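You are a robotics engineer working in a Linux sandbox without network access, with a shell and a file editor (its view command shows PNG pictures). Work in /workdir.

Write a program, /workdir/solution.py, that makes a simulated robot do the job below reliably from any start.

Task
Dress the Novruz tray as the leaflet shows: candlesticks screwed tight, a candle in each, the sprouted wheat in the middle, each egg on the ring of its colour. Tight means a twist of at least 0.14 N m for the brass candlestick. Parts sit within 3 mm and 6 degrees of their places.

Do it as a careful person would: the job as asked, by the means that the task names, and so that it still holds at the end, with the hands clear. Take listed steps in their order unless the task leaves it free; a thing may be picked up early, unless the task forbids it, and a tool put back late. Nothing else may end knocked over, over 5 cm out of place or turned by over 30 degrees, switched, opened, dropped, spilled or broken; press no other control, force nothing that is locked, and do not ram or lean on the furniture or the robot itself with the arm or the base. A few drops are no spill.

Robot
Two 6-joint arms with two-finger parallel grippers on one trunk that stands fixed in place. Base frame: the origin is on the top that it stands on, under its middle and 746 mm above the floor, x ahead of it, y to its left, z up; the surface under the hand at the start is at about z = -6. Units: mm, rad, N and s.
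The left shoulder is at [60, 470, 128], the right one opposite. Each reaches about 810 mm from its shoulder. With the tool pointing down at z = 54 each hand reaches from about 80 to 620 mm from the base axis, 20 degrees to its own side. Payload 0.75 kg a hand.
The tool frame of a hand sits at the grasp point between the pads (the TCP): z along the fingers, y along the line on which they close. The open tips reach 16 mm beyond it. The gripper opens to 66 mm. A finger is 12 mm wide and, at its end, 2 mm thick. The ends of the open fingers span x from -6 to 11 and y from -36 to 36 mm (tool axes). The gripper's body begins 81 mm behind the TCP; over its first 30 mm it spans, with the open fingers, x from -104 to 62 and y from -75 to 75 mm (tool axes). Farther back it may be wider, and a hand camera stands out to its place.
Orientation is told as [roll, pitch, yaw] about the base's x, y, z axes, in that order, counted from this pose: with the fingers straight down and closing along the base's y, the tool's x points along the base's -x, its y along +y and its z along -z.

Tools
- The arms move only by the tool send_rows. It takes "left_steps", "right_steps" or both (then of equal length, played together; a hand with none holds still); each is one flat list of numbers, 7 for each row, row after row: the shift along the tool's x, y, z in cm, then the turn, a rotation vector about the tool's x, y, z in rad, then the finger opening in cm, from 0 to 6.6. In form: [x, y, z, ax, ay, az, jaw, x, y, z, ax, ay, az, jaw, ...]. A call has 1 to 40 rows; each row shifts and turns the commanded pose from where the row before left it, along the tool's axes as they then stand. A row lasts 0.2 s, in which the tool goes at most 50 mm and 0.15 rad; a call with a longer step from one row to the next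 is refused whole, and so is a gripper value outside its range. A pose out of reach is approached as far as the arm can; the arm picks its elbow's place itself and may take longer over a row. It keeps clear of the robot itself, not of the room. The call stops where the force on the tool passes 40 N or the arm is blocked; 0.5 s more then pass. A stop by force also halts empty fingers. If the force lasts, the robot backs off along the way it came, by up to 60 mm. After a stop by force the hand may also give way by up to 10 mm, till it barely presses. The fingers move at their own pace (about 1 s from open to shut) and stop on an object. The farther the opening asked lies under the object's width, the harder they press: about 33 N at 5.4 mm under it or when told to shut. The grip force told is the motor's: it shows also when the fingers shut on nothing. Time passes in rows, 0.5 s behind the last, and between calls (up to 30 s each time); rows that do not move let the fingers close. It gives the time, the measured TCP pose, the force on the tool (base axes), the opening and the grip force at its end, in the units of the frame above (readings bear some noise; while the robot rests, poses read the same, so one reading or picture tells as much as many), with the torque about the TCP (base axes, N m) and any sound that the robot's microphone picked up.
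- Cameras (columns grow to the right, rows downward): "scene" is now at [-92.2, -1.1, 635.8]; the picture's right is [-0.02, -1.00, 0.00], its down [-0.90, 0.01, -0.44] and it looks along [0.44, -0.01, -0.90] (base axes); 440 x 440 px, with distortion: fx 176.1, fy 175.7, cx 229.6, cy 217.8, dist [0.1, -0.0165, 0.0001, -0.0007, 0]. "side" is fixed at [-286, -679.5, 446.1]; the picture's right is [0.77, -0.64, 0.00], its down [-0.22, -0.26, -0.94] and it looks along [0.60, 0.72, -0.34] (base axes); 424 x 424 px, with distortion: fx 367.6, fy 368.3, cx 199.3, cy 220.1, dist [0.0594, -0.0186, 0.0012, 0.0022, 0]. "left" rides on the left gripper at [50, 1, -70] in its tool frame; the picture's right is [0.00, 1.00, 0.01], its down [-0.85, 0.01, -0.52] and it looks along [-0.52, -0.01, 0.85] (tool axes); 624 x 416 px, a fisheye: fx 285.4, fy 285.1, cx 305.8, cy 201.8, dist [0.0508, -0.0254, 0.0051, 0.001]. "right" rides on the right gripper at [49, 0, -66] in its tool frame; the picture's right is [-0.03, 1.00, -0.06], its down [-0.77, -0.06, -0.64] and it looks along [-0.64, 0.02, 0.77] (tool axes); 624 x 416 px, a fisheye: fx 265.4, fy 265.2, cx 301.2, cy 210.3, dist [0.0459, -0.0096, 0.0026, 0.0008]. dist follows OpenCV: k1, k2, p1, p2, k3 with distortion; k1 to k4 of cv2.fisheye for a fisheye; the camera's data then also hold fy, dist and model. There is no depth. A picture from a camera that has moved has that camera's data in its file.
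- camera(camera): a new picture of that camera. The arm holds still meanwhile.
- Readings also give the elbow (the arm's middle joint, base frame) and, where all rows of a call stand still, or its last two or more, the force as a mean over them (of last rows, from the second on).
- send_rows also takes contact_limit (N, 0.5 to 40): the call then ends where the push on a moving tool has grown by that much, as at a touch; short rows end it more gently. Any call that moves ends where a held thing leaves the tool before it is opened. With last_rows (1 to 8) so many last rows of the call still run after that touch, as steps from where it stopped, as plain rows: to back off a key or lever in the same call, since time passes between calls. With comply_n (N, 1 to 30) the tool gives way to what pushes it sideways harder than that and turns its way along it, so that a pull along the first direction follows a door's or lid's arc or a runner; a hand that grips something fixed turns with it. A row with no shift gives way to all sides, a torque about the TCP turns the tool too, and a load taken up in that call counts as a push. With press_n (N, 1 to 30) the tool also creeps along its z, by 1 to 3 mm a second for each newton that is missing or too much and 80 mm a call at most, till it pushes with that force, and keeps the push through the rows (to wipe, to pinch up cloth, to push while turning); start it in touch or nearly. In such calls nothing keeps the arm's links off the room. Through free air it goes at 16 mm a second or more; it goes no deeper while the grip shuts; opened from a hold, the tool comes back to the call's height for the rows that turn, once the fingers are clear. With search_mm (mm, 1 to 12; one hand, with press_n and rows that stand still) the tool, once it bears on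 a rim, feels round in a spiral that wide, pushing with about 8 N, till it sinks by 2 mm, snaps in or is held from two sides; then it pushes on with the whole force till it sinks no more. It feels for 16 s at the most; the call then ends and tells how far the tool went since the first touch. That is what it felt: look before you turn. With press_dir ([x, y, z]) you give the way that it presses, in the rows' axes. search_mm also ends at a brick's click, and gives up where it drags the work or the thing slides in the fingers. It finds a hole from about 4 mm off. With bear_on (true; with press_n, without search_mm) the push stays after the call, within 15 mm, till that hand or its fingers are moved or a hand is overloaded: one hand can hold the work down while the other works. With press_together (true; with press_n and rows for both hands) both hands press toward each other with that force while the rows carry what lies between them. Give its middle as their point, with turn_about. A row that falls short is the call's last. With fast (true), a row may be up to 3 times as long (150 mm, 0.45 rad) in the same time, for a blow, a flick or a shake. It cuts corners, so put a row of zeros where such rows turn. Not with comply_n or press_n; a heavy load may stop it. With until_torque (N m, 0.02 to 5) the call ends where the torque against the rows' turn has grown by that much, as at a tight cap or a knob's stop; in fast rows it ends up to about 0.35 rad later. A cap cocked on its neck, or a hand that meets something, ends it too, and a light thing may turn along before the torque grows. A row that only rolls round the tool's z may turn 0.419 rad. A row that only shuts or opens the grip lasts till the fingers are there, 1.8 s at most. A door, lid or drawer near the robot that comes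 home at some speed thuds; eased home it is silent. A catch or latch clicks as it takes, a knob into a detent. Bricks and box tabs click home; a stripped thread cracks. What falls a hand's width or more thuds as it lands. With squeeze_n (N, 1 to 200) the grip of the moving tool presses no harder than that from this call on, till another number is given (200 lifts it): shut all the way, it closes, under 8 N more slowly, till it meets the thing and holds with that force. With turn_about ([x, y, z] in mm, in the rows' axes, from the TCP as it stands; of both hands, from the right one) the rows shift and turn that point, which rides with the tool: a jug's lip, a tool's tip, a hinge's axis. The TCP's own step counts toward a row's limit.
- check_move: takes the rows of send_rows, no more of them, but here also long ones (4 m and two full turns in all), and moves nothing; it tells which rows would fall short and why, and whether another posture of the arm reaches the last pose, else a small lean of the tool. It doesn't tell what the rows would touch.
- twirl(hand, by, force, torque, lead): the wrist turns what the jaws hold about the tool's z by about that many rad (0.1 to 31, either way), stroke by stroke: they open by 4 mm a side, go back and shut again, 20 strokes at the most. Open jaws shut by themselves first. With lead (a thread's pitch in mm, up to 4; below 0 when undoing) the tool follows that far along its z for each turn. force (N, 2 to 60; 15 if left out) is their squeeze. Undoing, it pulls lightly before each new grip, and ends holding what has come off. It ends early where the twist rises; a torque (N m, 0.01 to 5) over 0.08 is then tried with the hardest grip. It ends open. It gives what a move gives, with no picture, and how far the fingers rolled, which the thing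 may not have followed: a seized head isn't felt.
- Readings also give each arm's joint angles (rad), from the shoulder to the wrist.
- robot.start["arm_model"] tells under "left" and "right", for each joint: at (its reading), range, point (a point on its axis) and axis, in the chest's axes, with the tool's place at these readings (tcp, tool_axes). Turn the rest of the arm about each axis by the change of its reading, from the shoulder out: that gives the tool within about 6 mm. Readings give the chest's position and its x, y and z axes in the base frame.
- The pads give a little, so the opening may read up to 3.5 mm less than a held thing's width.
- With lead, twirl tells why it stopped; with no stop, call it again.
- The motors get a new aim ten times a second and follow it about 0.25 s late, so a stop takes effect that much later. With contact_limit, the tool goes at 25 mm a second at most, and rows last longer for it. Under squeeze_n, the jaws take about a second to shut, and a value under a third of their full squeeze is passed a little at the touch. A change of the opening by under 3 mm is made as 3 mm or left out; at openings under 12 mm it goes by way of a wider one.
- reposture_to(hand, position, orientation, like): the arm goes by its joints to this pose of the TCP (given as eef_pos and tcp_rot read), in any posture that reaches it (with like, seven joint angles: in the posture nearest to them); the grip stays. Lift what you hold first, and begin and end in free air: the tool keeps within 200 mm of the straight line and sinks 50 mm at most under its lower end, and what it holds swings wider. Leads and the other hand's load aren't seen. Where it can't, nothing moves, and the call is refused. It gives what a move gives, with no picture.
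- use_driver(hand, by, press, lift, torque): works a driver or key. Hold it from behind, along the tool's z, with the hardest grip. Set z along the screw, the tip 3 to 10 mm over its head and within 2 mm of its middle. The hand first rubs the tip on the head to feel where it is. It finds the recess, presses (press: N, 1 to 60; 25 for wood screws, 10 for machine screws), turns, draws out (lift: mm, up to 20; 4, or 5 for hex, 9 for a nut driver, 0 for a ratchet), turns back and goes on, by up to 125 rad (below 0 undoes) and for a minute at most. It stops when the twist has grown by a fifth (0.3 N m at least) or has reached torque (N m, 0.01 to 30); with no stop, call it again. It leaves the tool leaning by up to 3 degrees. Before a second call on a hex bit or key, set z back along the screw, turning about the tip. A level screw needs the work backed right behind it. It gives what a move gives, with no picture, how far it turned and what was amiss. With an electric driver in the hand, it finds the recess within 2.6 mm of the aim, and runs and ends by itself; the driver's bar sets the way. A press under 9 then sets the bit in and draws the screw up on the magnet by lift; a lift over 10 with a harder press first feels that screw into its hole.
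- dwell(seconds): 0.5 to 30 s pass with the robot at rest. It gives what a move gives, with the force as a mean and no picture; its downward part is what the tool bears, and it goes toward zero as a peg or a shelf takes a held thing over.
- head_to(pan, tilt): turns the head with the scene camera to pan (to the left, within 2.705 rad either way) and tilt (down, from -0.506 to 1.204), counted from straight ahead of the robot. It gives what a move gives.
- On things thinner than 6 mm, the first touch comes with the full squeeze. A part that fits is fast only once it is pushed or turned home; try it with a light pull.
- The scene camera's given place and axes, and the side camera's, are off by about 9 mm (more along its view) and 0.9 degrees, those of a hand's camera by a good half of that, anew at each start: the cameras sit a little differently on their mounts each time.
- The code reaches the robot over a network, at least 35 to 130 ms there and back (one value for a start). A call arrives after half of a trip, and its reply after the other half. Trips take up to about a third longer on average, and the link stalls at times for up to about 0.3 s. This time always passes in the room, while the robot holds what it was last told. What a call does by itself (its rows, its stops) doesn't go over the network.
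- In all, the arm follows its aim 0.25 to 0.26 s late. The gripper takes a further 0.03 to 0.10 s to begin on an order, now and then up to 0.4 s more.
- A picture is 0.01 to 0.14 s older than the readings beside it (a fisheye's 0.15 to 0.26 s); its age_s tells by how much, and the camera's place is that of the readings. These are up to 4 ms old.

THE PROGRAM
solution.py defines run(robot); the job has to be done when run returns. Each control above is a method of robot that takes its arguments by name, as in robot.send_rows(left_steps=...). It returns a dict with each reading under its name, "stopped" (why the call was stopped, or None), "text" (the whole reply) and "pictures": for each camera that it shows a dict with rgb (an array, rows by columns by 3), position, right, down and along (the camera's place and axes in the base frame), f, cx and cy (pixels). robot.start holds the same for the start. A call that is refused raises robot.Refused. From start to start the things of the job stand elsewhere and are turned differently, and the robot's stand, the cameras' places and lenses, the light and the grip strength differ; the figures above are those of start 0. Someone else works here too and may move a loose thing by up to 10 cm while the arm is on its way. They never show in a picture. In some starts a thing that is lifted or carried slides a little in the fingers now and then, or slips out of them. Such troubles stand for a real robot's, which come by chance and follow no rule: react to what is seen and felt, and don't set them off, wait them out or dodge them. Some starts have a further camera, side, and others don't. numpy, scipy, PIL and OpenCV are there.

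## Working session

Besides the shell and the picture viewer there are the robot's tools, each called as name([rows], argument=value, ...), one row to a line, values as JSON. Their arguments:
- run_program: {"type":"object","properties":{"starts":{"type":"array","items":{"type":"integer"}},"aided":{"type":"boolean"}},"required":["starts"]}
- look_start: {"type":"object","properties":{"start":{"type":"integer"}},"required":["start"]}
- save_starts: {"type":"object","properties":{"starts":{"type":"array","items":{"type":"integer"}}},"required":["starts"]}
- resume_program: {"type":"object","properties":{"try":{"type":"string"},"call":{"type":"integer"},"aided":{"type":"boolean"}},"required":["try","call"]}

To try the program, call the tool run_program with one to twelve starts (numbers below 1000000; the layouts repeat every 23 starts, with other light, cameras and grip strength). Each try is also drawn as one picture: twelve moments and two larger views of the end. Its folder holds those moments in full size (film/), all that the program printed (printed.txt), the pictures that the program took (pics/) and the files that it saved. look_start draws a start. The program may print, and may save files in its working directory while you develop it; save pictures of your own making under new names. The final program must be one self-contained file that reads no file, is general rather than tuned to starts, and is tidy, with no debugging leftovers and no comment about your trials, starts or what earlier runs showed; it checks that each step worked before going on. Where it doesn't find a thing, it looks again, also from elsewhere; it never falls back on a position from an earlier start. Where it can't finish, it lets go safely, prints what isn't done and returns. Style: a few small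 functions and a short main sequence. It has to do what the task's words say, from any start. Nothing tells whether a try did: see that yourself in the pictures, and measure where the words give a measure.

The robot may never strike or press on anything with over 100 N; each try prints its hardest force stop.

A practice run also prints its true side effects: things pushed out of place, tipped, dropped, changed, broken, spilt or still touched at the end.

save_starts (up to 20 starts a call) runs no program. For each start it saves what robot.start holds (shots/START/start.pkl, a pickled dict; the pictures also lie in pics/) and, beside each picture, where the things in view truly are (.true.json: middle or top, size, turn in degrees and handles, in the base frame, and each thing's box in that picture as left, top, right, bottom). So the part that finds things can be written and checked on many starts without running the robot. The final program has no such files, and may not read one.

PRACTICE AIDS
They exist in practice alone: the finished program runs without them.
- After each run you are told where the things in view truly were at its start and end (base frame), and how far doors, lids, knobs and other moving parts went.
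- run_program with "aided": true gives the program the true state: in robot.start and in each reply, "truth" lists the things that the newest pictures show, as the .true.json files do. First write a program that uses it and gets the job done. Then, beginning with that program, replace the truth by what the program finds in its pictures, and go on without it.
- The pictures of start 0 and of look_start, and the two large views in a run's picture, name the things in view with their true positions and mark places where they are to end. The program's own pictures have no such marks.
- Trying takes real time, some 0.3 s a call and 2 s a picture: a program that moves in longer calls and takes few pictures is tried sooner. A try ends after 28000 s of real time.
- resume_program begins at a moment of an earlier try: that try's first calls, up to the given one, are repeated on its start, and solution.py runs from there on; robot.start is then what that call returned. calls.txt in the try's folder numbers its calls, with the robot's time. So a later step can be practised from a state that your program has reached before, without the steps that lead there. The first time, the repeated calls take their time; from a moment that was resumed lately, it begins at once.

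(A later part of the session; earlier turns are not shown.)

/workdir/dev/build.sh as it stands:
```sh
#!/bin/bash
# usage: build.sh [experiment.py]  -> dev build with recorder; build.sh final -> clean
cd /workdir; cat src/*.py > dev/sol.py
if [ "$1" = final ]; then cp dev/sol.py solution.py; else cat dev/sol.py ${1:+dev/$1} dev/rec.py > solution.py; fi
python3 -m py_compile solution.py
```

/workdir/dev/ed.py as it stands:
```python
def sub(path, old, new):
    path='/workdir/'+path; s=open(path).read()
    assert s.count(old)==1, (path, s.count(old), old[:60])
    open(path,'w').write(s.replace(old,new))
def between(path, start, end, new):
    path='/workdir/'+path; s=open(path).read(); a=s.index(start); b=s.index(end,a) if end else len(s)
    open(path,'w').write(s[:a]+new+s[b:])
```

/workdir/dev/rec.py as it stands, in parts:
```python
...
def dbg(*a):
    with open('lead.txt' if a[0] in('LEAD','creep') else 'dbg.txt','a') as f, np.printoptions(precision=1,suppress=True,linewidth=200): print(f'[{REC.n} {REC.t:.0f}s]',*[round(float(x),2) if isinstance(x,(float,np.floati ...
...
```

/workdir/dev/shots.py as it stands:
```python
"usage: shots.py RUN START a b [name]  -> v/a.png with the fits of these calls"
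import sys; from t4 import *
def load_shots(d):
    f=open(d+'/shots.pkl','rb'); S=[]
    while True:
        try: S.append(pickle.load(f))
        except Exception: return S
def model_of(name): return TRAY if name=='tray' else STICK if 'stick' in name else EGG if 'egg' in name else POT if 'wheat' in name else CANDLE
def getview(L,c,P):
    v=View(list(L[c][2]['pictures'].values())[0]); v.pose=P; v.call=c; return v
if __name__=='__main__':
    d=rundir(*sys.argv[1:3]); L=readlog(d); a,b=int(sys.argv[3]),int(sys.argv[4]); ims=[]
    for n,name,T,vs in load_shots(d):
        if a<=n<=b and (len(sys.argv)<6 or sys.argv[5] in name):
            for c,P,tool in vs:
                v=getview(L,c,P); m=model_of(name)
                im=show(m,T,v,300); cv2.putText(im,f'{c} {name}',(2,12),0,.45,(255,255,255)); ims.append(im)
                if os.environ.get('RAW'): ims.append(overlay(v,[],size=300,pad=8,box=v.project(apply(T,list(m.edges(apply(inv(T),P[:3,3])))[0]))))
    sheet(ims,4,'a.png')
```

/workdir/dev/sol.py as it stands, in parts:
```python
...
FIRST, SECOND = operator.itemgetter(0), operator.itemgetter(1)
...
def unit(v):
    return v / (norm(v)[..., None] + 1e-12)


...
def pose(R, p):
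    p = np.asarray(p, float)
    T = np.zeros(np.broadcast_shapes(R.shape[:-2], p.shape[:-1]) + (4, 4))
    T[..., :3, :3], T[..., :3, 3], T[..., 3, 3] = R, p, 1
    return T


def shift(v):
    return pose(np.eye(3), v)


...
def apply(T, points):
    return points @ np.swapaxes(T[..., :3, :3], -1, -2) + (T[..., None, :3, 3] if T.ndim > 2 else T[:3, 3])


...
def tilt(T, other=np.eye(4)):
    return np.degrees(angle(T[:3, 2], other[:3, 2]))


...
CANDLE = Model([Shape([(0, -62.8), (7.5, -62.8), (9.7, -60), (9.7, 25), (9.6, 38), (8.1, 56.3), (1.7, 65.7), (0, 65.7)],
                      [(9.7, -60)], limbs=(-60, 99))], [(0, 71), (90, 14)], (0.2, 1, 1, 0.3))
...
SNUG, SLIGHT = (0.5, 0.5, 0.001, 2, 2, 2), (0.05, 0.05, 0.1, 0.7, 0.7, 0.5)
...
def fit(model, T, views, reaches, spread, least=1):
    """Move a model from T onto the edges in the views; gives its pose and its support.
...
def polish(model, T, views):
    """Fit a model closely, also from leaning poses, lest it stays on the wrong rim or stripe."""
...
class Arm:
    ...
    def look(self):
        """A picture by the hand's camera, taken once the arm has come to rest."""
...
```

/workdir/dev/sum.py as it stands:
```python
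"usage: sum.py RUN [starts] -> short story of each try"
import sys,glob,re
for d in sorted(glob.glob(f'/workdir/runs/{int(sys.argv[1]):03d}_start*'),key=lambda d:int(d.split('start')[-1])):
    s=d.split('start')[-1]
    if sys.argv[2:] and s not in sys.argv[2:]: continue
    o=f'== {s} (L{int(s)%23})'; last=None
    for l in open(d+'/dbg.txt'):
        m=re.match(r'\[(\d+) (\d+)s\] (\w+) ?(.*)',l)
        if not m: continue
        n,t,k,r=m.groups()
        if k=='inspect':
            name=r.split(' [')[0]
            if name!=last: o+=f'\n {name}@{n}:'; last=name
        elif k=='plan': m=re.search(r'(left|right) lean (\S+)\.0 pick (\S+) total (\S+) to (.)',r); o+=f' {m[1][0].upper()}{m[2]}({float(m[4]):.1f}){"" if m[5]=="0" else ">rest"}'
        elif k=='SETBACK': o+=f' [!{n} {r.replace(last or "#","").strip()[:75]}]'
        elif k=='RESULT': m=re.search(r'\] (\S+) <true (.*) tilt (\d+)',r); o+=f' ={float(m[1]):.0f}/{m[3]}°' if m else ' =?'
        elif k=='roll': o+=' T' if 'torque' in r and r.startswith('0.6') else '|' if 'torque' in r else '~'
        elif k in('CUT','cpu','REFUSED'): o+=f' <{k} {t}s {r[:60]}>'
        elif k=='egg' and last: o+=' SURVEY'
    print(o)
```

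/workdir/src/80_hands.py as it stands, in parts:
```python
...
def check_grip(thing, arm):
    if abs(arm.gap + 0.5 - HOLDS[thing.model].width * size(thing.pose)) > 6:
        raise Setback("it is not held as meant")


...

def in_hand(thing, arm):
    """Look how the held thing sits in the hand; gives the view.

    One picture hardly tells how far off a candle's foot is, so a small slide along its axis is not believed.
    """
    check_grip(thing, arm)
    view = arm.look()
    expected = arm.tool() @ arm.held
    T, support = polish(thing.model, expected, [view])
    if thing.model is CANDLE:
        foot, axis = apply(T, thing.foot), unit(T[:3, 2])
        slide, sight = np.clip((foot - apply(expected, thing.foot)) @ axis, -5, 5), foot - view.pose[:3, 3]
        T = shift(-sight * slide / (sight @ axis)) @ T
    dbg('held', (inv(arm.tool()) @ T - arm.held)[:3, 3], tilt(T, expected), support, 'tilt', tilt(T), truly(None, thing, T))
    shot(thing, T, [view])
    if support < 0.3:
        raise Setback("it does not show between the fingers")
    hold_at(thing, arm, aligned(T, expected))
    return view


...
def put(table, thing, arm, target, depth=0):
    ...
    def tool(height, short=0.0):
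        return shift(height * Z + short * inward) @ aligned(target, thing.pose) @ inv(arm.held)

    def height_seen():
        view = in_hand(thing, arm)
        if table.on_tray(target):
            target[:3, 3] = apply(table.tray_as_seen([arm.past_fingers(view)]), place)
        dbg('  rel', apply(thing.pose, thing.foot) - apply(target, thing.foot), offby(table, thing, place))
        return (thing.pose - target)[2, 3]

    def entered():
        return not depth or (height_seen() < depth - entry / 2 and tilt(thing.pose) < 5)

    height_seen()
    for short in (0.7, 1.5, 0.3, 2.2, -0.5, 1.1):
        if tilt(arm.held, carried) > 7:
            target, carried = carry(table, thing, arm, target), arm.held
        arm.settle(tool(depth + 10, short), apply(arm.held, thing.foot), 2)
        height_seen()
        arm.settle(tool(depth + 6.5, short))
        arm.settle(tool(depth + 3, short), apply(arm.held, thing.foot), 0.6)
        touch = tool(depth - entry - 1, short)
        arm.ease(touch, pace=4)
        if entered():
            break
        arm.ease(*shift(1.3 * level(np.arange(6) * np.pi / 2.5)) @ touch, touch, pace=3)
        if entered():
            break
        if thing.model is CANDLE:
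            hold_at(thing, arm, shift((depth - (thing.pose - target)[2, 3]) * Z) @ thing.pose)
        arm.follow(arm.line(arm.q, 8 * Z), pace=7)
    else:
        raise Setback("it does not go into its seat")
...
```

View /workdir/v/a.png

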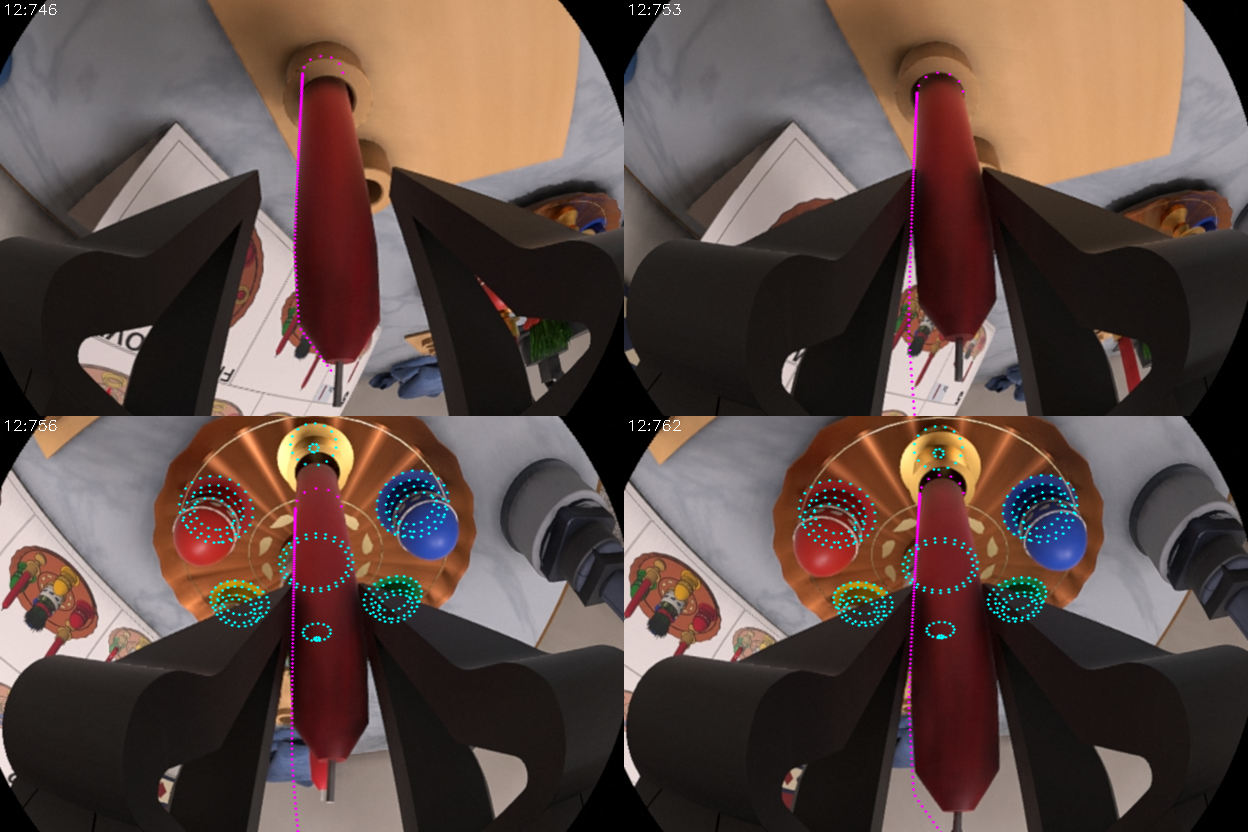

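```bash
cd /workdir; python3 - <<'E'
import sys; sys.path.insert(0,'dev')
from ed import *
between('src/80_hands.py','def in_hand(','    dbg(\'held\'','''def fit_held_candle(candle, expected, view):
    """One picture hardly tells how far off a candle's foot is, so only a long slide along its axis is believed."""
    slid = [fit(CANDLE, expected @ shift(slide * Z), [view], (11, 8, 6, 4, 3, 2), SNUG) for slide in (0, -12, -24, 12)]
    T, support = polish(CANDLE, max(slid, key=SECOND)[0], [view])
    foot, axis = apply(T, candle.foot), unit(T[:3, 2])
    doubted = np.interp((foot - apply(expected, candle.foot)) @ axis, [-16, -8, -5, 5, 8, 16], [0, -5, -5, 5, 5, 0])
    sight = foot - view.pose[:3, 3]
    return shift(-sight * doubted / (sight @ axis)) @ T, support


def in_hand(thing, arm):
    """Look how the held thing sits in the hand; gives the view."""
    check_grip(thing, arm)
    view = arm.look()
    expected = arm.tool() @ arm.held
    T, support = fit_held_candle(thing, expected, view) if thing.model is CANDLE else polish(thing.model, expected, [view])
''')
sub('src/80_hands.py','''    def height_seen():''','''    def offset_seen():''')
sub('src/80_hands.py','''        return (thing.pose - target)[2, 3]

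    def entered():
        return not depth or (height_seen() < depth - entry / 2 and tilt(thing.pose) < 5)

    height_seen()''','''        return apply(thing.pose - target, thing.foot)

    def entered():
        *aside, height = offset_seen()
        return height < depth - entry / 2 and np.hypot(*aside) < 5.5 and tilt(thing.pose) < 5

    offset_seen()''')
sub('src/80_hands.py','''        height_seen()
''','''        offset_seen()
''')
sub('src/80_hands.py','''pace=4)
        if entered():''','''pace=4)
        if not depth or entered():''')
E
dev/build.sh
```

```text
(no output)
```

run_program(starts=[46,50,55,66,52,54,65,68], aided=true)

```text
start 46: the program ran to its end; ended at 1233 s after 686 calls; force stops 0; side effects: none; picture: runs/022_start46/film.png
truly, at the start (base frame, mm): copper novruz tray middle [317.0, -15.0, 4.0], turned -93.0 degrees; green dyed egg middle [375.0, 382.0, 16.0], turned 86.0 degrees; blue dyed egg middle [486.0, 238.0, 16.0], turned -142.0 degrees; yellow dyed egg middle [271.0, 152.0, 16.0], turned -87.0 degrees; red dyed egg middle [228.0, 331.0, 24.0], turned -118.0 degrees; red novruz candle middle [366.0, -251.0, 68.0], turned -176.0 degrees; red novruz candle middle [400.0, -307.0, 68.0], turned 104.0 degrees; pot of sprouted wheat middle [359.0, -399.0, 54.0], turned 2.0 degrees; brass candlestick middle [308.0, -233.0, 23.0], turned -143.0 degrees; brass candlestick middle [278.0, -351.0, 23.0], turned -14.0 degrees; egg stand middle [309.0, 261.0, 4.0], turned -93.0 degrees; candle board middle [337.0, -307.0, 12.0], turned -85.0 degrees; leaflet middle [588.0, 3.0, 126.0], turned -91.0 degrees; blue jeans middle [380.0, 513.0, 28.0], its own corners (two of the hem, then the upper outer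 ends) [[546.0, 578.0, 17.0], [400.0, 615.0, 20.0], [293.0, 608.0, -4.0], [352.0, 514.0, 0.0]], the middle of its top edge [293.0, 524.0, -5.0], 24% lying open
truly, at the end (base frame, mm): copper novruz tray middle [314.0, -16.0, 4.0], turned -93.0 degrees; green dyed egg middle [391.0, -73.0, 35.0], turned 98.0 degrees; blue dyed egg middle [396.0, 32.0, 34.0], turned -123.0 degrees; yellow dyed egg middle [233.0, -64.0, 34.0], turned -153.0 degrees; red dyed egg middle [239.0, 40.0, 34.0], turned 177.0 degrees; red novruz candle middle [320.0, 84.0, 107.0], turned -109.0 degrees; red novruz candle middle [309.0, -116.0, 107.0], turned 140.0 degrees; pot of sprouted wheat middle [315.0, -16.0, 54.0], turned 10.0 degrees; brass candlestick middle [320.0, 84.0, 34.0], turned 32.0 degrees; brass candlestick middle [309.0, -117.0, 34.0], turned 146.0 degrees; blue jeans middle [380.0, 507.0, 22.0], its own corners (two of the hem, then the upper outer ends) [[547.0, 580.0, 11.0], [401.0, 610.0, 20.0], [288.0, 603.0, -3.0], [353.0, 514.0, 0.0]], the middle of its top edge [293.0, 524.0, -5.0], 25% lying open; yellow t-shirt middle [449.0, -542.0, 29.0], its own corners (two of the hem, then the upper outer ends) [[448.0, -462.0, -5.0], [471.0, -536.0, -5.0], [352.0, -565.0, -5.0], [518.0, -478.0, -3.0]], the middle of its top edge [402.0, -637.0, -5.0], 17% lying open; candle board middle [335.0, -308.0, 12.0], turned -86.0 degrees; egg stand middle [309.0, 259.0, 4.0], turned -93.0 degrees; tin of metal polish middle [616.0, -447.0, 26.0], turned -110.0 degrees; spool of red ribbon middle [635.0, -606.0, 28.0], turned -85.0 degrees

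start 50: the program ran to its end; ended at 1370 s after 742 calls; force stops 0; side effects: none; picture: runs/022_start50/film.png
truly, at the start (base frame, mm): copper novruz tray middle [227.0, 12.0, 8.0], turned 163.0 degrees; green dyed egg middle [238.0, 382.0, 18.0], turned 157.0 degrees; blue dyed egg middle [373.0, 336.0, 35.0], turned -174.0 degrees; yellow dyed egg middle [298.0, 260.0, 35.0], turned 12.0 degrees; red dyed egg middle [359.0, 224.0, 27.0], turned 154.0 degrees; red novruz candle middle [321.0, -192.0, 65.0], turned 106.0 degrees; red novruz candle middle [313.0, -248.0, 65.0], turned -34.0 degrees; pot of sprouted wheat middle [61.0, -254.0, 23.0], turned 67.0 degrees; brass candlestick middle [234.0, -314.0, 25.0], turned 161.0 degrees; brass candlestick middle [333.0, -349.0, 17.0], turned 26.0 degrees; leaflet middle [516.0, -78.0, 131.0], turned -89.0 degrees; candle board middle [257.0, -234.0, 14.0], turned -99.0 degrees; egg stand middle [336.0, 298.0, 8.0], turned -90.0 degrees; yellow t-shirt middle [312.0, -505.0, 34.0], its own corners (two of the hem, then the upper outer ends) [[325.0, -425.0, 0.0], [335.0, -503.0, 0.0], [212.0, -511.0, -1.0], [391.0, -452.0, 1.0]], the middle of its top edge [249.0, -591.0, 0.0], 17% lying open; blue jeans middle [419.0, 547.0, 33.0], its own corners (two of the hem, then the upper outer ends) [[593.0, 584.0, 22.0], [455.0, 645.0, 24.0], [349.0, 655.0, 1.0], [392.0, 553.0, 5.0]], the middle of its top edge [336.0, 572.0, 0.0], 24% lying open
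truly, at the end (base frame, mm): copper novruz tray middle [227.0, 15.0, 8.0], turned 161.0 degrees; green dyed egg middle [159.0, -36.0, 35.0], turned -125.0 degrees; blue dyed egg middle [248.0, -67.0, 34.0], turned -19.0 degrees; yellow dyed egg middle [207.0, 97.0, 35.0], turned -39.0 degrees; red dyed egg middle [295.0, 66.0, 35.0], turned 45.0 degrees; red novruz candle middle [313.0, -14.0, 100.0], turned 114.0 degrees; red novruz candle middle [142.0, 45.0, 100.0], turned -33.0 degrees; pot of sprouted wheat middle [228.0, 15.0, 53.0], turned 146.0 degrees; brass candlestick middle [142.0, 45.0, 35.0], turned 160.0 degrees; brass candlestick middle [313.0, -15.0, 35.0], turned 28.0 degrees; yellow t-shirt middle [312.0, -505.0, 34.0], its own corners (two of the hem, then the upper outer ends) [[325.0, -425.0, 0.0], [335.0, -503.0, 0.0], [212.0, -511.0, -1.0], [391.0, -452.0, 1.0]], the middle of its top edge [249.0, -591.0, 0.0], 17% lying open; blue jeans middle [419.0, 547.0, 33.0], its own corners (two of the hem, then the upper outer ends) [[593.0, 584.0, 22.0], [455.0, 645.0, 24.0], [349.0, 655.0, 1.0], [392.0, 553.0, 5.0]], the middle of its top edge [336.0, 572.0, 0.0], 24% lying open; egg stand middle [337.0, 301.0, 8.0], turned -91.0 degrees; spool of red ribbon middle [540.0, -559.0, 35.0], turned -73.0 degrees; tin of metal polish middle [578.0, -461.0, 31.0], turned -136.0 degrees; candle board middle [254.0, -236.0, 14.0], turned -99.0 degrees

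start 55: the program ran to its end; ended at 1207 s after 709 calls; force stops 0; side effects: none; picture: runs/022_start55/film.png
truly, at the start (base frame, mm): copper novruz tray middle [316.0, 18.0, 9.0], turned 159.0 degrees; green dyed egg middle [233.0, 476.0, 21.0], turned -62.0 degrees; blue dyed egg middle [279.0, 294.0, 30.0], turned -86.0 degrees; yellow dyed egg middle [562.0, 333.0, 21.0], turned 143.0 degrees; red dyed egg middle [416.0, 213.0, 30.0], turned -158.0 degrees; red novruz candle middle [383.0, -239.0, 74.0], turned -164.0 degrees; red novruz candle middle [366.0, -300.0, 74.0], turned -20.0 degrees; pot of sprouted wheat middle [208.0, -346.0, 60.0], turned 50.0 degrees; brass candlestick middle [320.0, -231.0, 29.0], turned -13.0 degrees; brass candlestick middle [322.0, -374.0, 29.0], turned -174.0 degrees; egg stand middle [355.0, 299.0, 9.0], turned -92.0 degrees; candle board middle [306.0, -279.0, 17.0], turned -105.0 degrees; leaflet middle [608.0, 84.0, 131.0], turned -99.0 degrees; blue jeans middle [477.0, 520.0, 33.0], its own corners (two of the hem, then the upper outer ends) [[651.0, 555.0, 23.0], [513.0, 617.0, 25.0], [407.0, 628.0, 1.0], [450.0, 525.0, 5.0]], the middle of its top edge [393.0, 545.0, 0.0], 24% lying open; yellow t-shirt middle [365.0, -532.0, 34.0], its own corners (two of the hem, then the upper outer ends) [[378.0, -453.0, 0.0], [388.0, -530.0, 0.0], [265.0, -538.0, 0.0], [444.0, -480.0, 2.0]], the middle of its top edge [302.0, -618.0, 0.0], 17% lying open
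truly, at the end (base frame, mm): copper novruz tray middle [317.0, 14.0, 9.0], turned 157.0 degrees; green dyed egg middle [237.0, -37.0, 40.0], turned 79.0 degrees; blue dyed egg middle [334.0, -79.0, 40.0], turned -159.0 degrees; yellow dyed egg middle [300.0, 107.0, 39.0], turned 93.0 degrees; red dyed egg middle [397.0, 66.0, 39.0], turned 67.0 degrees; red novruz candle middle [225.0, 55.0, 113.0], turned -80.0 degrees; red novruz candle middle [410.0, -26.0, 113.0], turned 8.0 degrees; pot of sprouted wheat middle [318.0, 14.0, 60.0], turned 45.0 degrees; brass candlestick middle [410.0, -26.0, 39.0], turned 93.0 degrees; brass candlestick middle [224.0, 54.0, 39.0], turned 85.0 degrees; yellow t-shirt middle [365.0, -532.0, 35.0], its own corners (two of the hem, then the upper outer ends) [[378.0, -453.0, 0.0], [388.0, -530.0, 0.0], [265.0, -538.0, 0.0], [444.0, -480.0, 2.0]], the middle of its top edge [302.0, -618.0, 0.0], 17% lying open; blue jeans middle [477.0, 520.0, 33.0], its own corners (two of the hem, then the upper outer ends) [[651.0, 555.0, 23.0], [513.0, 617.0, 25.0], [407.0, 628.0, 1.0], [450.0, 525.0, 5.0]], the middle of its top edge [393.0, 545.0, 0.0], 24% lying open; egg stand middle [354.0, 299.0, 9.0], turned -92.0 degrees; candle board middle [305.0, -279.0, 17.0], turned -106.0 degrees; spool of red ribbon middle [521.0, -587.0, 33.0], turned -68.0 degrees; tin of metal polish middle [630.0, -485.0, 31.0], turned -98.0 degrees

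start 66: the program ran to its end; ended at 1627 s after 888 calls; force stops 0; side effects: none; picture: runs/022_start66/film.png
truly, at the start (base frame, mm): copper novruz tray middle [343.0, -36.0, 5.0], turned -172.0 degrees; green dyed egg middle [199.0, 270.0, 16.0], turned -126.0 degrees; blue dyed egg middle [159.0, 198.0, 16.0], turned -137.0 degrees; yellow dyed egg middle [391.0, 305.0, 25.0], turned 11.0 degrees; red dyed egg middle [463.0, 207.0, 17.0], turned -25.0 degrees; red novruz candle middle [419.0, -231.0, 67.0], turned -120.0 degrees; red novruz candle middle [432.0, -291.0, 67.0], turned -124.0 degrees; pot of sprouted wheat middle [317.0, -409.0, 54.0], turned -2.0 degrees; brass candlestick middle [333.0, -314.0, 24.0], turned 144.0 degrees; brass candlestick middle [459.0, -358.0, 24.0], turned 74.0 degrees; candle board middle [371.0, -300.0, 12.0], turned -77.0 degrees; egg stand middle [313.0, 232.0, 5.0], turned -89.0 degrees; leaflet middle [600.0, -1.0, 127.0], turned -82.0 degrees; yellow t-shirt middle [489.0, -563.0, 30.0], its own corners (two of the hem, then the upper outer ends) [[485.0, -482.0, -4.0], [512.0, -556.0, -4.0], [393.0, -589.0, -4.0], [556.0, -495.0, -2.0]], the middle of its top edge [447.0, -659.0, -4.0], 17% lying open; blue jeans middle [374.0, 489.0, 29.0], its own corners (two of the hem, then the upper outer ends) [[537.0, 561.0, 19.0], [389.0, 592.0, 21.0], [283.0, 579.0, -3.0], [347.0, 489.0, 1.0]], the middle of its top edge [287.0, 496.0, -4.0], 24% lying open; tin of metal polish middle [709.0, -428.0, 26.0], turned -46.0 degrees
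truly, at the end (base frame, mm): copper novruz tray middle [344.0, -42.0, 5.0], turned -175.0 degrees; green dyed egg middle [300.0, -123.0, 34.0], turned 5.0 degrees; blue dyed egg middle [402.0, -114.0, 34.0], turned 155.0 degrees; yellow dyed egg middle [286.0, 30.0, 34.0], turned 35.0 degrees; red dyed egg middle [388.0, 39.0, 35.0], turned -97.0 degrees; red novruz candle middle [442.0, -33.0, 105.0], turned -53.0 degrees; red novruz candle middle [246.0, -51.0, 105.0], turned -76.0 degrees; pot of sprouted wheat middle [344.0, -42.0, 54.0], turned 83.0 degrees; brass candlestick middle [442.0, -33.0, 34.0], turned -67.0 degrees; brass candlestick middle [246.0, -51.0, 34.0], turned 174.0 degrees; blue jeans middle [374.0, 489.0, 29.0], its own corners (two of the hem, then the upper outer ends) [[537.0, 561.0, 19.0], [389.0, 592.0, 21.0], [283.0, 579.0, -3.0], [347.0, 489.0, 1.0]], the middle of its top edge [287.0, 496.0, -4.0], 24% lying open; yellow t-shirt middle [489.0, -563.0, 28.0], its own corners (two of the hem, then the upper outer ends) [[485.0, -482.0, -4.0], [511.0, -556.0, -4.0], [393.0, -589.0, -4.0], [556.0, -495.0, -3.0]], the middle of its top edge [447.0, -659.0, -4.0], 17% lying open; candle board middle [369.0, -301.0, 12.0], turned -77.0 degrees; egg stand middle [312.0, 231.0, 5.0], turned -89.0 degrees; spool of red ribbon middle [648.0, -540.0, 31.0], turned -69.0 degrees

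start 52: the program ran to its end; ended at 1250 s after 684 calls; force stops 0; side effects: none; picture: runs/022_start52/film.png
truly, at the start (base frame, mm): copper novruz tray middle [299.0, -15.0, 11.0], turned 95.0 degrees; green dyed egg middle [142.0, 345.0, 22.0], turned 159.0 degrees; blue dyed egg middle [349.0, 151.0, 22.0], turned 171.0 degrees; yellow dyed egg middle [216.0, 396.0, 22.0], turned 161.0 degrees; red dyed egg middle [435.0, 291.0, 22.0], turned -164.0 degrees; red novruz candle middle [397.0, -239.0, 76.0], turned -36.0 degrees; red novruz candle middle [393.0, -303.0, 76.0], turned -90.0 degrees; pot of sprouted wheat middle [280.0, -255.0, 62.0], turned 14.0 degrees; brass candlestick middle [239.0, -330.0, 30.0], turned -49.0 degrees; brass candlestick middle [423.0, -355.0, 30.0], turned 81.0 degrees; yellow t-shirt middle [447.0, -521.0, 35.0], its own corners (two of the hem, then the upper outer ends) [[443.0, -441.0, 2.0], [470.0, -514.0, 1.0], [351.0, -548.0, 1.0], [514.0, -454.0, 3.0]], the middle of its top edge [404.0, -618.0, 2.0], 17% lying open; egg stand middle [274.0, 275.0, 11.0], turned -73.0 degrees; candle board middle [329.0, -294.0, 18.0], turned -94.0 degrees; leaflet middle [578.0, -40.0, 133.0], turned -83.0 degrees; tin of metal polish middle [650.0, -400.0, 28.0], turned -98.0 degrees; spool of red ribbon middle [701.0, -526.0, 36.0], turned -80.0 degrees
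truly, at the end (base frame, mm): copper novruz tray middle [299.0, -15.0, 11.0], turned 95.0 degrees; green dyed egg middle [214.0, 32.0, 42.0], turned -100.0 degrees; blue dyed egg middle [223.0, -75.0, 41.0], turned -115.0 degrees; yellow dyed egg middle [375.0, 46.0, 42.0], turned -90.0 degrees; red dyed egg middle [384.0, -62.0, 41.0], turned -85.0 degrees; red novruz candle middle [307.0, -117.0, 116.0], turned -13.0 degrees; red novruz candle middle [290.0, 89.0, 116.0], turned -74.0 degrees; pot of sprouted wheat middle [298.0, -14.0, 62.0], turned 88.0 degrees; brass candlestick middle [307.0, -118.0, 42.0], turned 104.0 degrees; brass candlestick middle [290.0, 88.0, 42.0], turned -133.0 degrees; blue jeans middle [333.0, 530.0, 34.0], its own corners (two of the hem, then the upper outer ends) [[495.0, 602.0, 24.0], [348.0, 633.0, 26.0], [242.0, 621.0, 2.0], [305.0, 530.0, 6.0]], the middle of its top edge [246.0, 537.0, 1.0], 24% lying open; yellow t-shirt middle [447.0, -521.0, 36.0], its own corners (two of the hem, then the upper outer ends) [[443.0, -441.0, 2.0], [470.0, -514.0, 1.0], [351.0, -548.0, 1.0], [514.0, -454.0, 3.0]], the middle of its top edge [404.0, -618.0, 2.0], 17% lying open; candle board middle [328.0, -294.0, 18.0], turned -94.0 degrees; egg stand middle [274.0, 275.0, 11.0], turned -73.0 degrees; tin of metal polish middle [650.0, -400.0, 28.0], turned -98.0 degrees

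start 54: the program ran to its end; ended at 1103 s after 584 calls; force stops 0; side effects: none; picture: runs/022_start54/film.png
truly, at the start (base frame, mm): copper novruz tray middle [236.0, -16.0, 6.0], turned -83.0 degrees; green dyed egg middle [185.0, 316.0, 26.0], turned -154.0 degrees; blue dyed egg middle [163.0, 145.0, 17.0], turned -143.0 degrees; yellow dyed egg middle [243.0, 237.0, 26.0], turned -38.0 degrees; red dyed egg middle [380.0, 244.0, 17.0], turned 33.0 degrees; red novruz candle middle [348.0, -244.0, 67.0], turned -74.0 degrees; red novruz candle middle [342.0, -303.0, 67.0], turned 155.0 degrees; pot of sprouted wheat middle [287.0, -379.0, 54.0], turned -100.0 degrees; brass candlestick middle [291.0, -332.0, 24.0], turned -76.0 degrees; brass candlestick middle [376.0, -146.0, 16.0], turned -152.0 degrees; leaflet middle [512.0, 84.0, 129.0], turned -84.0 degrees; candle board middle [283.0, -292.0, 13.0], turned -96.0 degrees; egg stand middle [231.0, 255.0, 6.0], turned -66.0 degrees; tin of metal polish middle [583.0, -445.0, 26.0], turned -82.0 degrees; yellow t-shirt middle [397.0, -556.0, 32.0], its own corners (two of the hem, then the upper outer ends) [[394.0, -476.0, -2.0], [419.0, -549.0, -2.0], [300.0, -581.0, -3.0], [464.0, -489.0, -1.0]], the middle of its top edge [352.0, -652.0, -2.0], 17% lying open; blue jeans middle [297.0, 497.0, 31.0], its own corners (two of the hem, then the upper outer ends) [[461.0, 566.0, 20.0], [314.0, 599.0, 22.0], [207.0, 589.0, -1.0], [270.0, 497.0, 3.0]], the middle of its top edge [210.0, 505.0, -2.0], 24% lying open
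truly, at the end (base frame, mm): copper novruz tray middle [235.0, -17.0, 6.0], turned -84.0 degrees; green dyed egg middle [315.0, -59.0, 34.0], turned 66.0 degrees; blue dyed egg middle [304.0, 41.0, 35.0], turned 8.0 degrees; yellow dyed egg middle [165.0, -75.0, 35.0], turned 139.0 degrees; red dyed egg middle [155.0, 25.0, 35.0], turned -29.0 degrees; red novruz candle middle [245.0, -112.0, 105.0], turned -48.0 degrees; red novruz candle middle [224.0, 79.0, 105.0], turned 160.0 degrees; pot of sprouted wheat middle [234.0, -18.0, 54.0], turned -42.0 degrees; brass candlestick middle [245.0, -113.0, 35.0], turned 120.0 degrees; brass candlestick middle [225.0, 79.0, 35.0], turned -32.0 degrees; blue jeans middle [297.0, 497.0, 31.0], its own corners (two of the hem, then the upper outer ends) [[461.0, 566.0, 20.0], [314.0, 599.0, 22.0], [207.0, 589.0, -1.0], [270.0, 497.0, 3.0]], the middle of its top edge [210.0, 505.0, -2.0], 24% lying open; yellow t-shirt middle [397.0, -556.0, 32.0], its own corners (two of the hem, then the upper outer ends) [[394.0, -476.0, -2.0], [419.0, -549.0, -2.0], [300.0, -581.0, -3.0], [464.0, -489.0, -1.0]], the middle of its top edge [352.0, -652.0, -2.0], 17% lying open; candle board middle [280.0, -294.0, 13.0], turned -97.0 degrees; egg stand middle [231.0, 254.0, 6.0], turned -65.0 degrees; tin of metal polish middle [583.0, -445.0, 26.0], turned -82.0 degrees; spool of red ribbon middle [604.0, -614.0, 33.0], turned -125.0 degrees

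start 65: the program ran to its end; ended at 1356 s after 728 calls; force stops 0; side effects: none; picture: runs/022_start65/film.png
truly, at the start (base frame, mm): copper novruz tray middle [323.0, 72.0, 4.0], turned -72.0 degrees; green dyed egg middle [516.0, 308.0, 14.0], turned 2.0 degrees; blue dyed egg middle [129.0, 287.0, 14.0], turned -3.0 degrees; yellow dyed egg middle [298.0, 430.0, 15.0], turned 123.0 degrees; red dyed egg middle [338.0, 220.0, 14.0], turned -101.0 degrees; red novruz candle middle [398.0, -136.0, 62.0], turned 115.0 degrees; red novruz candle middle [406.0, -192.0, 62.0], turned -105.0 degrees; pot of sprouted wheat middle [342.0, -385.0, 19.0], turned 4.0 degrees; brass candlestick middle [351.0, -184.0, 21.0], turned -82.0 degrees; brass candlestick middle [238.0, -118.0, 14.0], turned 147.0 degrees; egg stand middle [300.0, 331.0, 4.0], turned -82.0 degrees; candle board middle [349.0, -196.0, 10.0], turned -82.0 degrees; leaflet middle [574.0, 2.0, 127.0], turned -85.0 degrees; blue jeans middle [364.0, 590.0, 28.0], its own corners (two of the hem, then the upper outer ends) [[528.0, 659.0, 18.0], [381.0, 693.0, 20.0], [274.0, 682.0, -3.0], [337.0, 590.0, 1.0]], the middle of its top edge [277.0, 599.0, -4.0], 24% lying open
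truly, at the end (base frame, mm): copper novruz tray middle [320.0, 70.0, 4.0], turned -73.0 degrees; green dyed egg middle [401.0, 45.0, 31.0], turned 13.0 degrees; blue dyed egg middle [374.0, 136.0, 31.0], turned 165.0 degrees; yellow dyed egg middle [266.0, 4.0, 31.0], turned -168.0 degrees; red dyed egg middle [239.0, 95.0, 31.0], turned -29.0 degrees; red novruz candle middle [346.0, -18.0, 97.0], turned 121.0 degrees; red novruz candle middle [294.0, 157.0, 97.0], turned -105.0 degrees; pot of sprouted wheat middle [320.0, 70.0, 49.0], turned 120.0 degrees; brass candlestick middle [294.0, 157.0, 31.0], turned -99.0 degrees; brass candlestick middle [346.0, -18.0, 31.0], turned -164.0 degrees; blue jeans middle [364.0, 590.0, 28.0], its own corners (two of the hem, then the upper outer ends) [[528.0, 659.0, 18.0], [381.0, 693.0, 20.0], [274.0, 682.0, -3.0], [337.0, 590.0, 1.0]], the middle of its top edge [277.0, 599.0, -4.0], 24% lying open; yellow t-shirt middle [461.0, -463.0, 30.0], its own corners (two of the hem, then the upper outer ends) [[459.0, -382.0, -4.0], [484.0, -456.0, -4.0], [365.0, -488.0, -5.0], [529.0, -396.0, -3.0]], the middle of its top edge [417.0, -559.0, -4.0], 17% lying open; egg stand middle [298.0, 331.0, 4.0], turned -83.0 degrees; candle board middle [348.0, -198.0, 10.0], turned -82.0 degrees; spool of red ribbon middle [636.0, -534.0, 31.0], turned -57.0 degrees; tin of metal polish middle [645.0, -385.0, 25.0], turned -78.0 degrees

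start 68: the program ran to its end; ended at 1528 s after 836 calls; force stops 0; side effects: none; picture: runs/022_start68/film.png
truly, at the start (base frame, mm): copper novruz tray middle [240.0, -8.0, 2.0], turned -109.0 degrees; green dyed egg middle [362.0, 155.0, 13.0], turned -105.0 degrees; blue dyed egg middle [272.0, 270.0, 20.0], turned -7.0 degrees; yellow dyed egg middle [222.0, 424.0, 13.0], turned 104.0 degrees; red dyed egg middle [170.0, 160.0, 13.0], turned -123.0 degrees; red novruz candle middle [335.0, -223.0, 62.0], turned -178.0 degrees; red novruz candle middle [347.0, -281.0, 62.0], turned 6.0 degrees; pot of sprouted wheat middle [309.0, -466.0, 20.0], turned 11.0 degrees; brass candlestick middle [381.0, -319.0, 20.0], turned 101.0 degrees; brass candlestick middle [235.0, -346.0, 20.0], turned 101.0 degrees; leaflet middle [536.0, 61.0, 125.0], turned -95.0 degrees; candle board middle [288.0, -288.0, 9.0], turned -78.0 degrees; egg stand middle [263.0, 273.0, 2.0], turned -97.0 degrees; yellow t-shirt middle [375.0, -543.0, 26.0], its own corners (two of the hem, then the upper outer ends) [[379.0, -459.0, -6.0], [398.0, -535.0, -7.0], [277.0, -557.0, -7.0], [447.0, -479.0, -5.0]], the middle of its top edge [324.0, -632.0, -6.0], 17% lying open; tin of metal polish middle [632.0, -450.0, 20.0], turned -99.0 degrees
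truly, at the end (base frame, mm): copper novruz tray middle [239.0, -9.0, 2.0], turned -110.0 degrees; green dyed egg middle [291.0, -80.0, 31.0], turned -5.0 degrees; blue dyed egg middle [325.0, 12.0, 29.0], turned -80.0 degrees; yellow dyed egg middle [153.0, -30.0, 29.0], turned -170.0 degrees; red dyed egg middle [187.0, 62.0, 30.0], turned 164.0 degrees; red novruz candle middle [207.0, -97.0, 98.0], turned -169.0 degrees; red novruz candle middle [271.0, 80.0, 98.0], turned -5.0 degrees; pot of sprouted wheat middle [239.0, -9.0, 49.0], turned -173.0 degrees; brass candlestick middle [271.0, 79.0, 30.0], turned -109.0 degrees; brass candlestick middle [207.0, -97.0, 30.0], turned 178.0 degrees; blue jeans middle [362.0, 518.0, 27.0], its own corners (two of the hem, then the upper outer ends) [[529.0, 570.0, 22.0], [387.0, 619.0, 19.0], [279.0, 617.0, -5.0], [335.0, 520.0, -2.0]], the middle of its top edge [276.0, 533.0, -7.0], 24% lying open; yellow t-shirt middle [375.0, -542.0, 26.0], its own corners (two of the hem, then the upper outer ends) [[379.0, -459.0, -6.0], [398.0, -535.0, -7.0], [277.0, -557.0, -7.0], [448.0, -479.0, -5.0]], the middle of its top edge [324.0, -632.0, -6.0], 17% lying open; candle board middle [286.0, -291.0, 9.0], turned -78.0 degrees; egg stand middle [265.0, 274.0, 2.0], turned -97.0 degrees; spool of red ribbon middle [593.0, -610.0, 26.0], turned -75.0 degrees; tin of metal polish middle [632.0, -450.0, 20.0], turned -99.0 degrees
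```

```bash
cd /workdir/dev; python3 sum.py 22 | grep -v -E '^ [a-z ]+@[0-9]+: =[0-9/]+°$'; python3 jumps.py 22; cat > fin.py <<'E'
"last known true offsets and tilts"
from ck import *
for d in sorted(glob.glob(f'../runs/{int(sys.argv[1]):03d}_*')):
    R={}
    for l in open(d+'/dbg.txt'):
        if 'RESULT' in l and ('egg' in l or 'wheat' in l):
            p=l.split('<true')[1].replace('>','').split(); R[l.split()[3]]='%.1f/%s°'%(np.hypot(float(p[0]),float(p[1])),p[4])
    print(d[-3:],R)
E
python3 fin.py 22; python3 fin.py 21
```

```text
== 46 (L0)
 sprouted wheat@72:
 candlestick@76: R-45(1.9) =1/0°~~~~| T =1/0° R-36(0.5) =0/0°~~~~| T =0/0°
 sprouted wheat@290: R-18(0.1) =0/0°
 green egg@351: L-90(4.9)>rest R-63(1.9) =3/4°
 yellow egg@423: L-45(5.2) =1/0°
 blue egg@466: L-99(4.1)>rest L-63(1.9) =1/0°
 red egg@542: L-54(0.7) =1/0°
 candle@584: R-27(0.2) =0/0° R-18(0.1) =0/0°
 candle@685: =0/0° <cpu 1233s 118.89 MB 384>
== 50 (L4)
 sprouted wheat@70:
 candlestick@74: R-72(3.7)>rest R-45(0.5) =0/0°~~~~|| T =0/0° R81(3.3)>rest [!217 stopped in row 5 (right hand): the held thing left the tool; the commanded ] R90(4.0)>rest R-45(0.5) =1/0°~~| T =0/0°
 sprouted wheat@349: R-54(2.1)>rest L-18(0.1) =0/0°
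 blue egg@414: L0(1.2) [!416 it has been moved] L0(1.2) [!424 it has been moved] L0(1.2) =2/3°
 green egg@473: L117(7.2)>rest R-63(2.0) =1/0°
 red egg@535: L-63(2.2) =2/2°
 yellow egg@571: L-9(0.4) =1/3°
 candle@606: R-18(0.1) =0/0° R-18(0.1) =0/0°
 blue egg@697: =5/5° R-18(0.8) =1/0°
 candle@741: =0/0° <cpu 1370s 122.39 MB 392>
== 52 (L6)
 sprouted wheat@71:
 candlestick@75: R-63(2.0) [!87 stopped in row 8 (right hand): the held thing left the tool; the commanded ] R126(9.7)>rest L-45(0.6) =0/0°~~~| T =0/0° R-36(1.1) =0/0°~~~| T =0/0°
 sprouted wheat@335: R-18(0.1) =1/0°
 blue egg@411: L-54(1.8) =1/1°
 red egg@445: L-63(3.4) =1/0°
 green egg@484: L-54(2.7) =0/0°
 yellow egg@518: L108(4.6)>rest L-63(1.4) =1/1°
 candle@584: R-18(0.3) =0/0° R-18(0.2) =1/0°
 candle@683: =0/0° <cpu 1250s 131.0 MB 387>
== 54 (L8)
 candlestick@72: R-45(0.4) =0/0°~~| T =0/0° R-45(3.0) =0/0°~~|~| T =0/0°
 sprouted wheat@249: R-27(0.2) =1/0°
 yellow egg@289: L90(5.3)>rest L-54(3.1) =3/5°
 green egg@354: L-54(2.0) =1/1°
 red egg@389: L-99(7.5)>rest L-63(2.4) =1/1°
 blue egg@451: L-63(1.2) =1/0°
 candle@491: R-18(0.1) =0/0° R-18(0.1) =0/0°
 candle@583: =0/0° <cpu 1103s 102.38 MB 383>
== 55 (L9)
 candlestick@81: R90(4.4)>rest R-36(0.3) =0/0°~~~| T =0/0° R-36(0.2) =0/0°~~| T =1/0°
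 sprouted wheat@310: R-36(0.4) [!323 it does not show between the fingers] L-18(0.1) =1/0°
 blue egg@397: L-54(3.4) =1/0°
 green egg@435: L126(5.0)>rest R-45(0.6) =1/0°
 red egg@505: L-54(0.7) =2/1°
 yellow egg@543: L90(6.4)>rest L-63(0.9) =2/1°
 candle@613: R-18(0.2) =0/0° R-18(0.1) =1/0°
 candle@707: =1/0° <cpu 1206s 112.06 MB 395>
== 65 (L19)
 candlestick@70: R-45(2.0) =1/0°~~~| T =0/0° R-63(0.9) =2/0°~~~| T =0/0°
 sprouted wheat@289: R-63(2.6) =1/0°
 yellow egg@325: L126(4.1)>rest L-63(1.1) =1/1°
 green egg@391: L-99(5.7)>rest L-63(3.1)>rest L-9(0.6) =4/3° L-9(0.6) =3/3°
 red egg@519: L-63(5.6) =1/1°
 blue egg@554: L126(3.5)>rest L-63(1.1) =2/3°
 candle@624: R-36(0.3) =1/0° R-18(0.1) =0/0°
 candle@727: =0/0° <cpu 1356s 136.85 MB 381>
== 66 (L20)
 candlestick@74: R108(3.3)>rest R-36(0.5) =1/0°~ [!152 it has come off its stud] R117(3.4)>rest R-45(0.5) =0/0°~~~~~~| T =1/0° R-63(1.8) [!325 stopped in row 8 (right hand): the held thing left the tool; the commanded ] R-63(2.5) =0/0°~~| T =0/0°
 sprouted wheat@435: R-18(0.1) =0/0°
 green egg@472: L-63(3.6)>rest R-36(0.7) =9/9° R-9(0.4) =0/0°
 blue egg@578: L108(5.7)>rest L-63(3.2)>rest R-36(1.1) =12/11° R-18(0.5) =2/1°
 yellow egg@712: L-54(1.1) =0/0°
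 red egg@745: L-54(5.8) =0/1°
 candle@783: R-18(0.1) =0/0° R-18(0.1) =0/0°
 candle@887: =1/0° <cpu 1627s 154.91 MB 380>
== 68 (L22)
 candlestick@69: R-63(2.4) =0/0°~~~| T =1/0° R-54(2.4) =1/0°~~~| T =1/0°
 sprouted wheat@267: R-90(3.3)>rest R-54(0.7) =1/0°
 green egg@340: L99(5.0)>rest L-54(3.6) =2/1°
 yellow egg@405: L-63(5.0)>rest L-18(1.0) =5/9° L-9(0.5) =1/2°
 blue egg@506: L-90(4.4)>rest L-63(2.0) =2/2°
 red egg@571: L-99(3.5)>rest L-63(1.1) =1/0°
 candle@651: R-18(0.1) =0/0° R-18(0.1) =1/0°
 yellow egg@749: =6/3° L-9(1.4) =10/7° R-18(1.0) =1/0°
 candle@835: =0/0° <cpu 1528s 142.06 MB 383>
46 bra-candlestick@100-101:[41, 429, 16],78>0° bra-candlestick@83-101:[3, 7, 0],81>78° gre-egg@378-379:[0, -3, 0],102>101° gre-egg@379-380:[-3, -11, -1],101>101° red-egg@429-430:[-1, -3, 0],84>84°
50
52 blu-egg@154-155:[-5, 1, 2],101>94° blu-egg@156-157:[-26, 22, -1],94>85°
54
55
65
66 bra-candlestick@96-97:[-350, 160, -9],78>81° bra-candlestick@80-97:[-7, 3, 0],81>78° bra-candlestick@325-326:[-6, -2, -1],80>78° yel-egg@508-509:[-1, -4, 0],85>95°
68
t46 {'sprouted': '1.0/0°', 'green': '1.7/5°', 'yellow': '0.1/0°', 'blue': '1.0/0°', 'red': '0.6/0°'}
t50 {'sprouted': '1.0/0°', 'blue': '0.5/0°', 'green': '0.6/0°', 'red': '0.6/2°', 'yellow': '1.5/3°'}
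t52 {'sprouted': '1.4/0°', 'blue': '0.7/0°', 'red': '0.5/0°', 'green': '0.5/0°', 'yellow': '0.5/1°'}
t54 {'sprouted': '1.4/0°', 'yellow': '0.6/6°', 'green': '0.0/0°', 'red': '0.0/1°', 'blue': '0.6/0°'}
t55 {'sprouted': '1.0/0°', 'blue': '0.6/0°', 'green': '1.3/0°', 'red': '0.9/0°', 'yellow': '0.6/1°'}
t65 {'sprouted': '0.0/0°', 'yellow': '0.1/1°', 'green': '0.9/4°', 'red': '0.9/1°', 'blue': '0.1/3°'}
t66 {'sprouted': '0.0/0°', 'green': '0.3/0°', 'blue': '0.3/0°', 'yellow': '0.3/0°', 'red': '0.3/1°'}
t68 {'sprouted': '0.0/0°', 'green': '0.4/1°', 'yellow': '0.2/0°', 'blue': '0.2/0°', 'red': '0.4/0°'}
t12 {'sprouted': '0.0/0°', 'red': '0.5/0°', 'blue': '0.5/0°', 'yellow': '1.1/0°', 'green': '0.5/0°'}
t13 {'sprouted': '1.0/0°', 'green': '0.9/0°', 'blue': '0.7/3°', 'yellow': '1.1/1°', 'red': '1.0/0°'}
t14 {'sprouted': '0.0/0°', 'green': '0.3/0°', 'yellow': '0.3/1°', 'blue': '0.3/1°', 'red': '0.3/1°'}
t16 {'sprouted': '1.0/0°', 'green': '1.2/2°', 'yellow': '0.2/0°', 'blue': '0.9/2°', 'red': '0.6/1°'}
t17 {'sprouted': '0.0/0°', 'green': '1.4/0°', 'yellow': '0.6/1°', 'blue': '0.6/1°', 'red': '0.9/4°'}
t18 {'sprouted': '0.0/0°', 'green': '0.6/3°', 'yellow': '0.7/1°', 'blue': '0.9/4°', 'red': '0.4/0°'}
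t20 {}
t21 {'sprouted': '0.0/0°', 'yellow': '0.6/1°', 'green': '1.3/5°', 'red': '0.8/3°', 'blue': '1.1/1°'}
```

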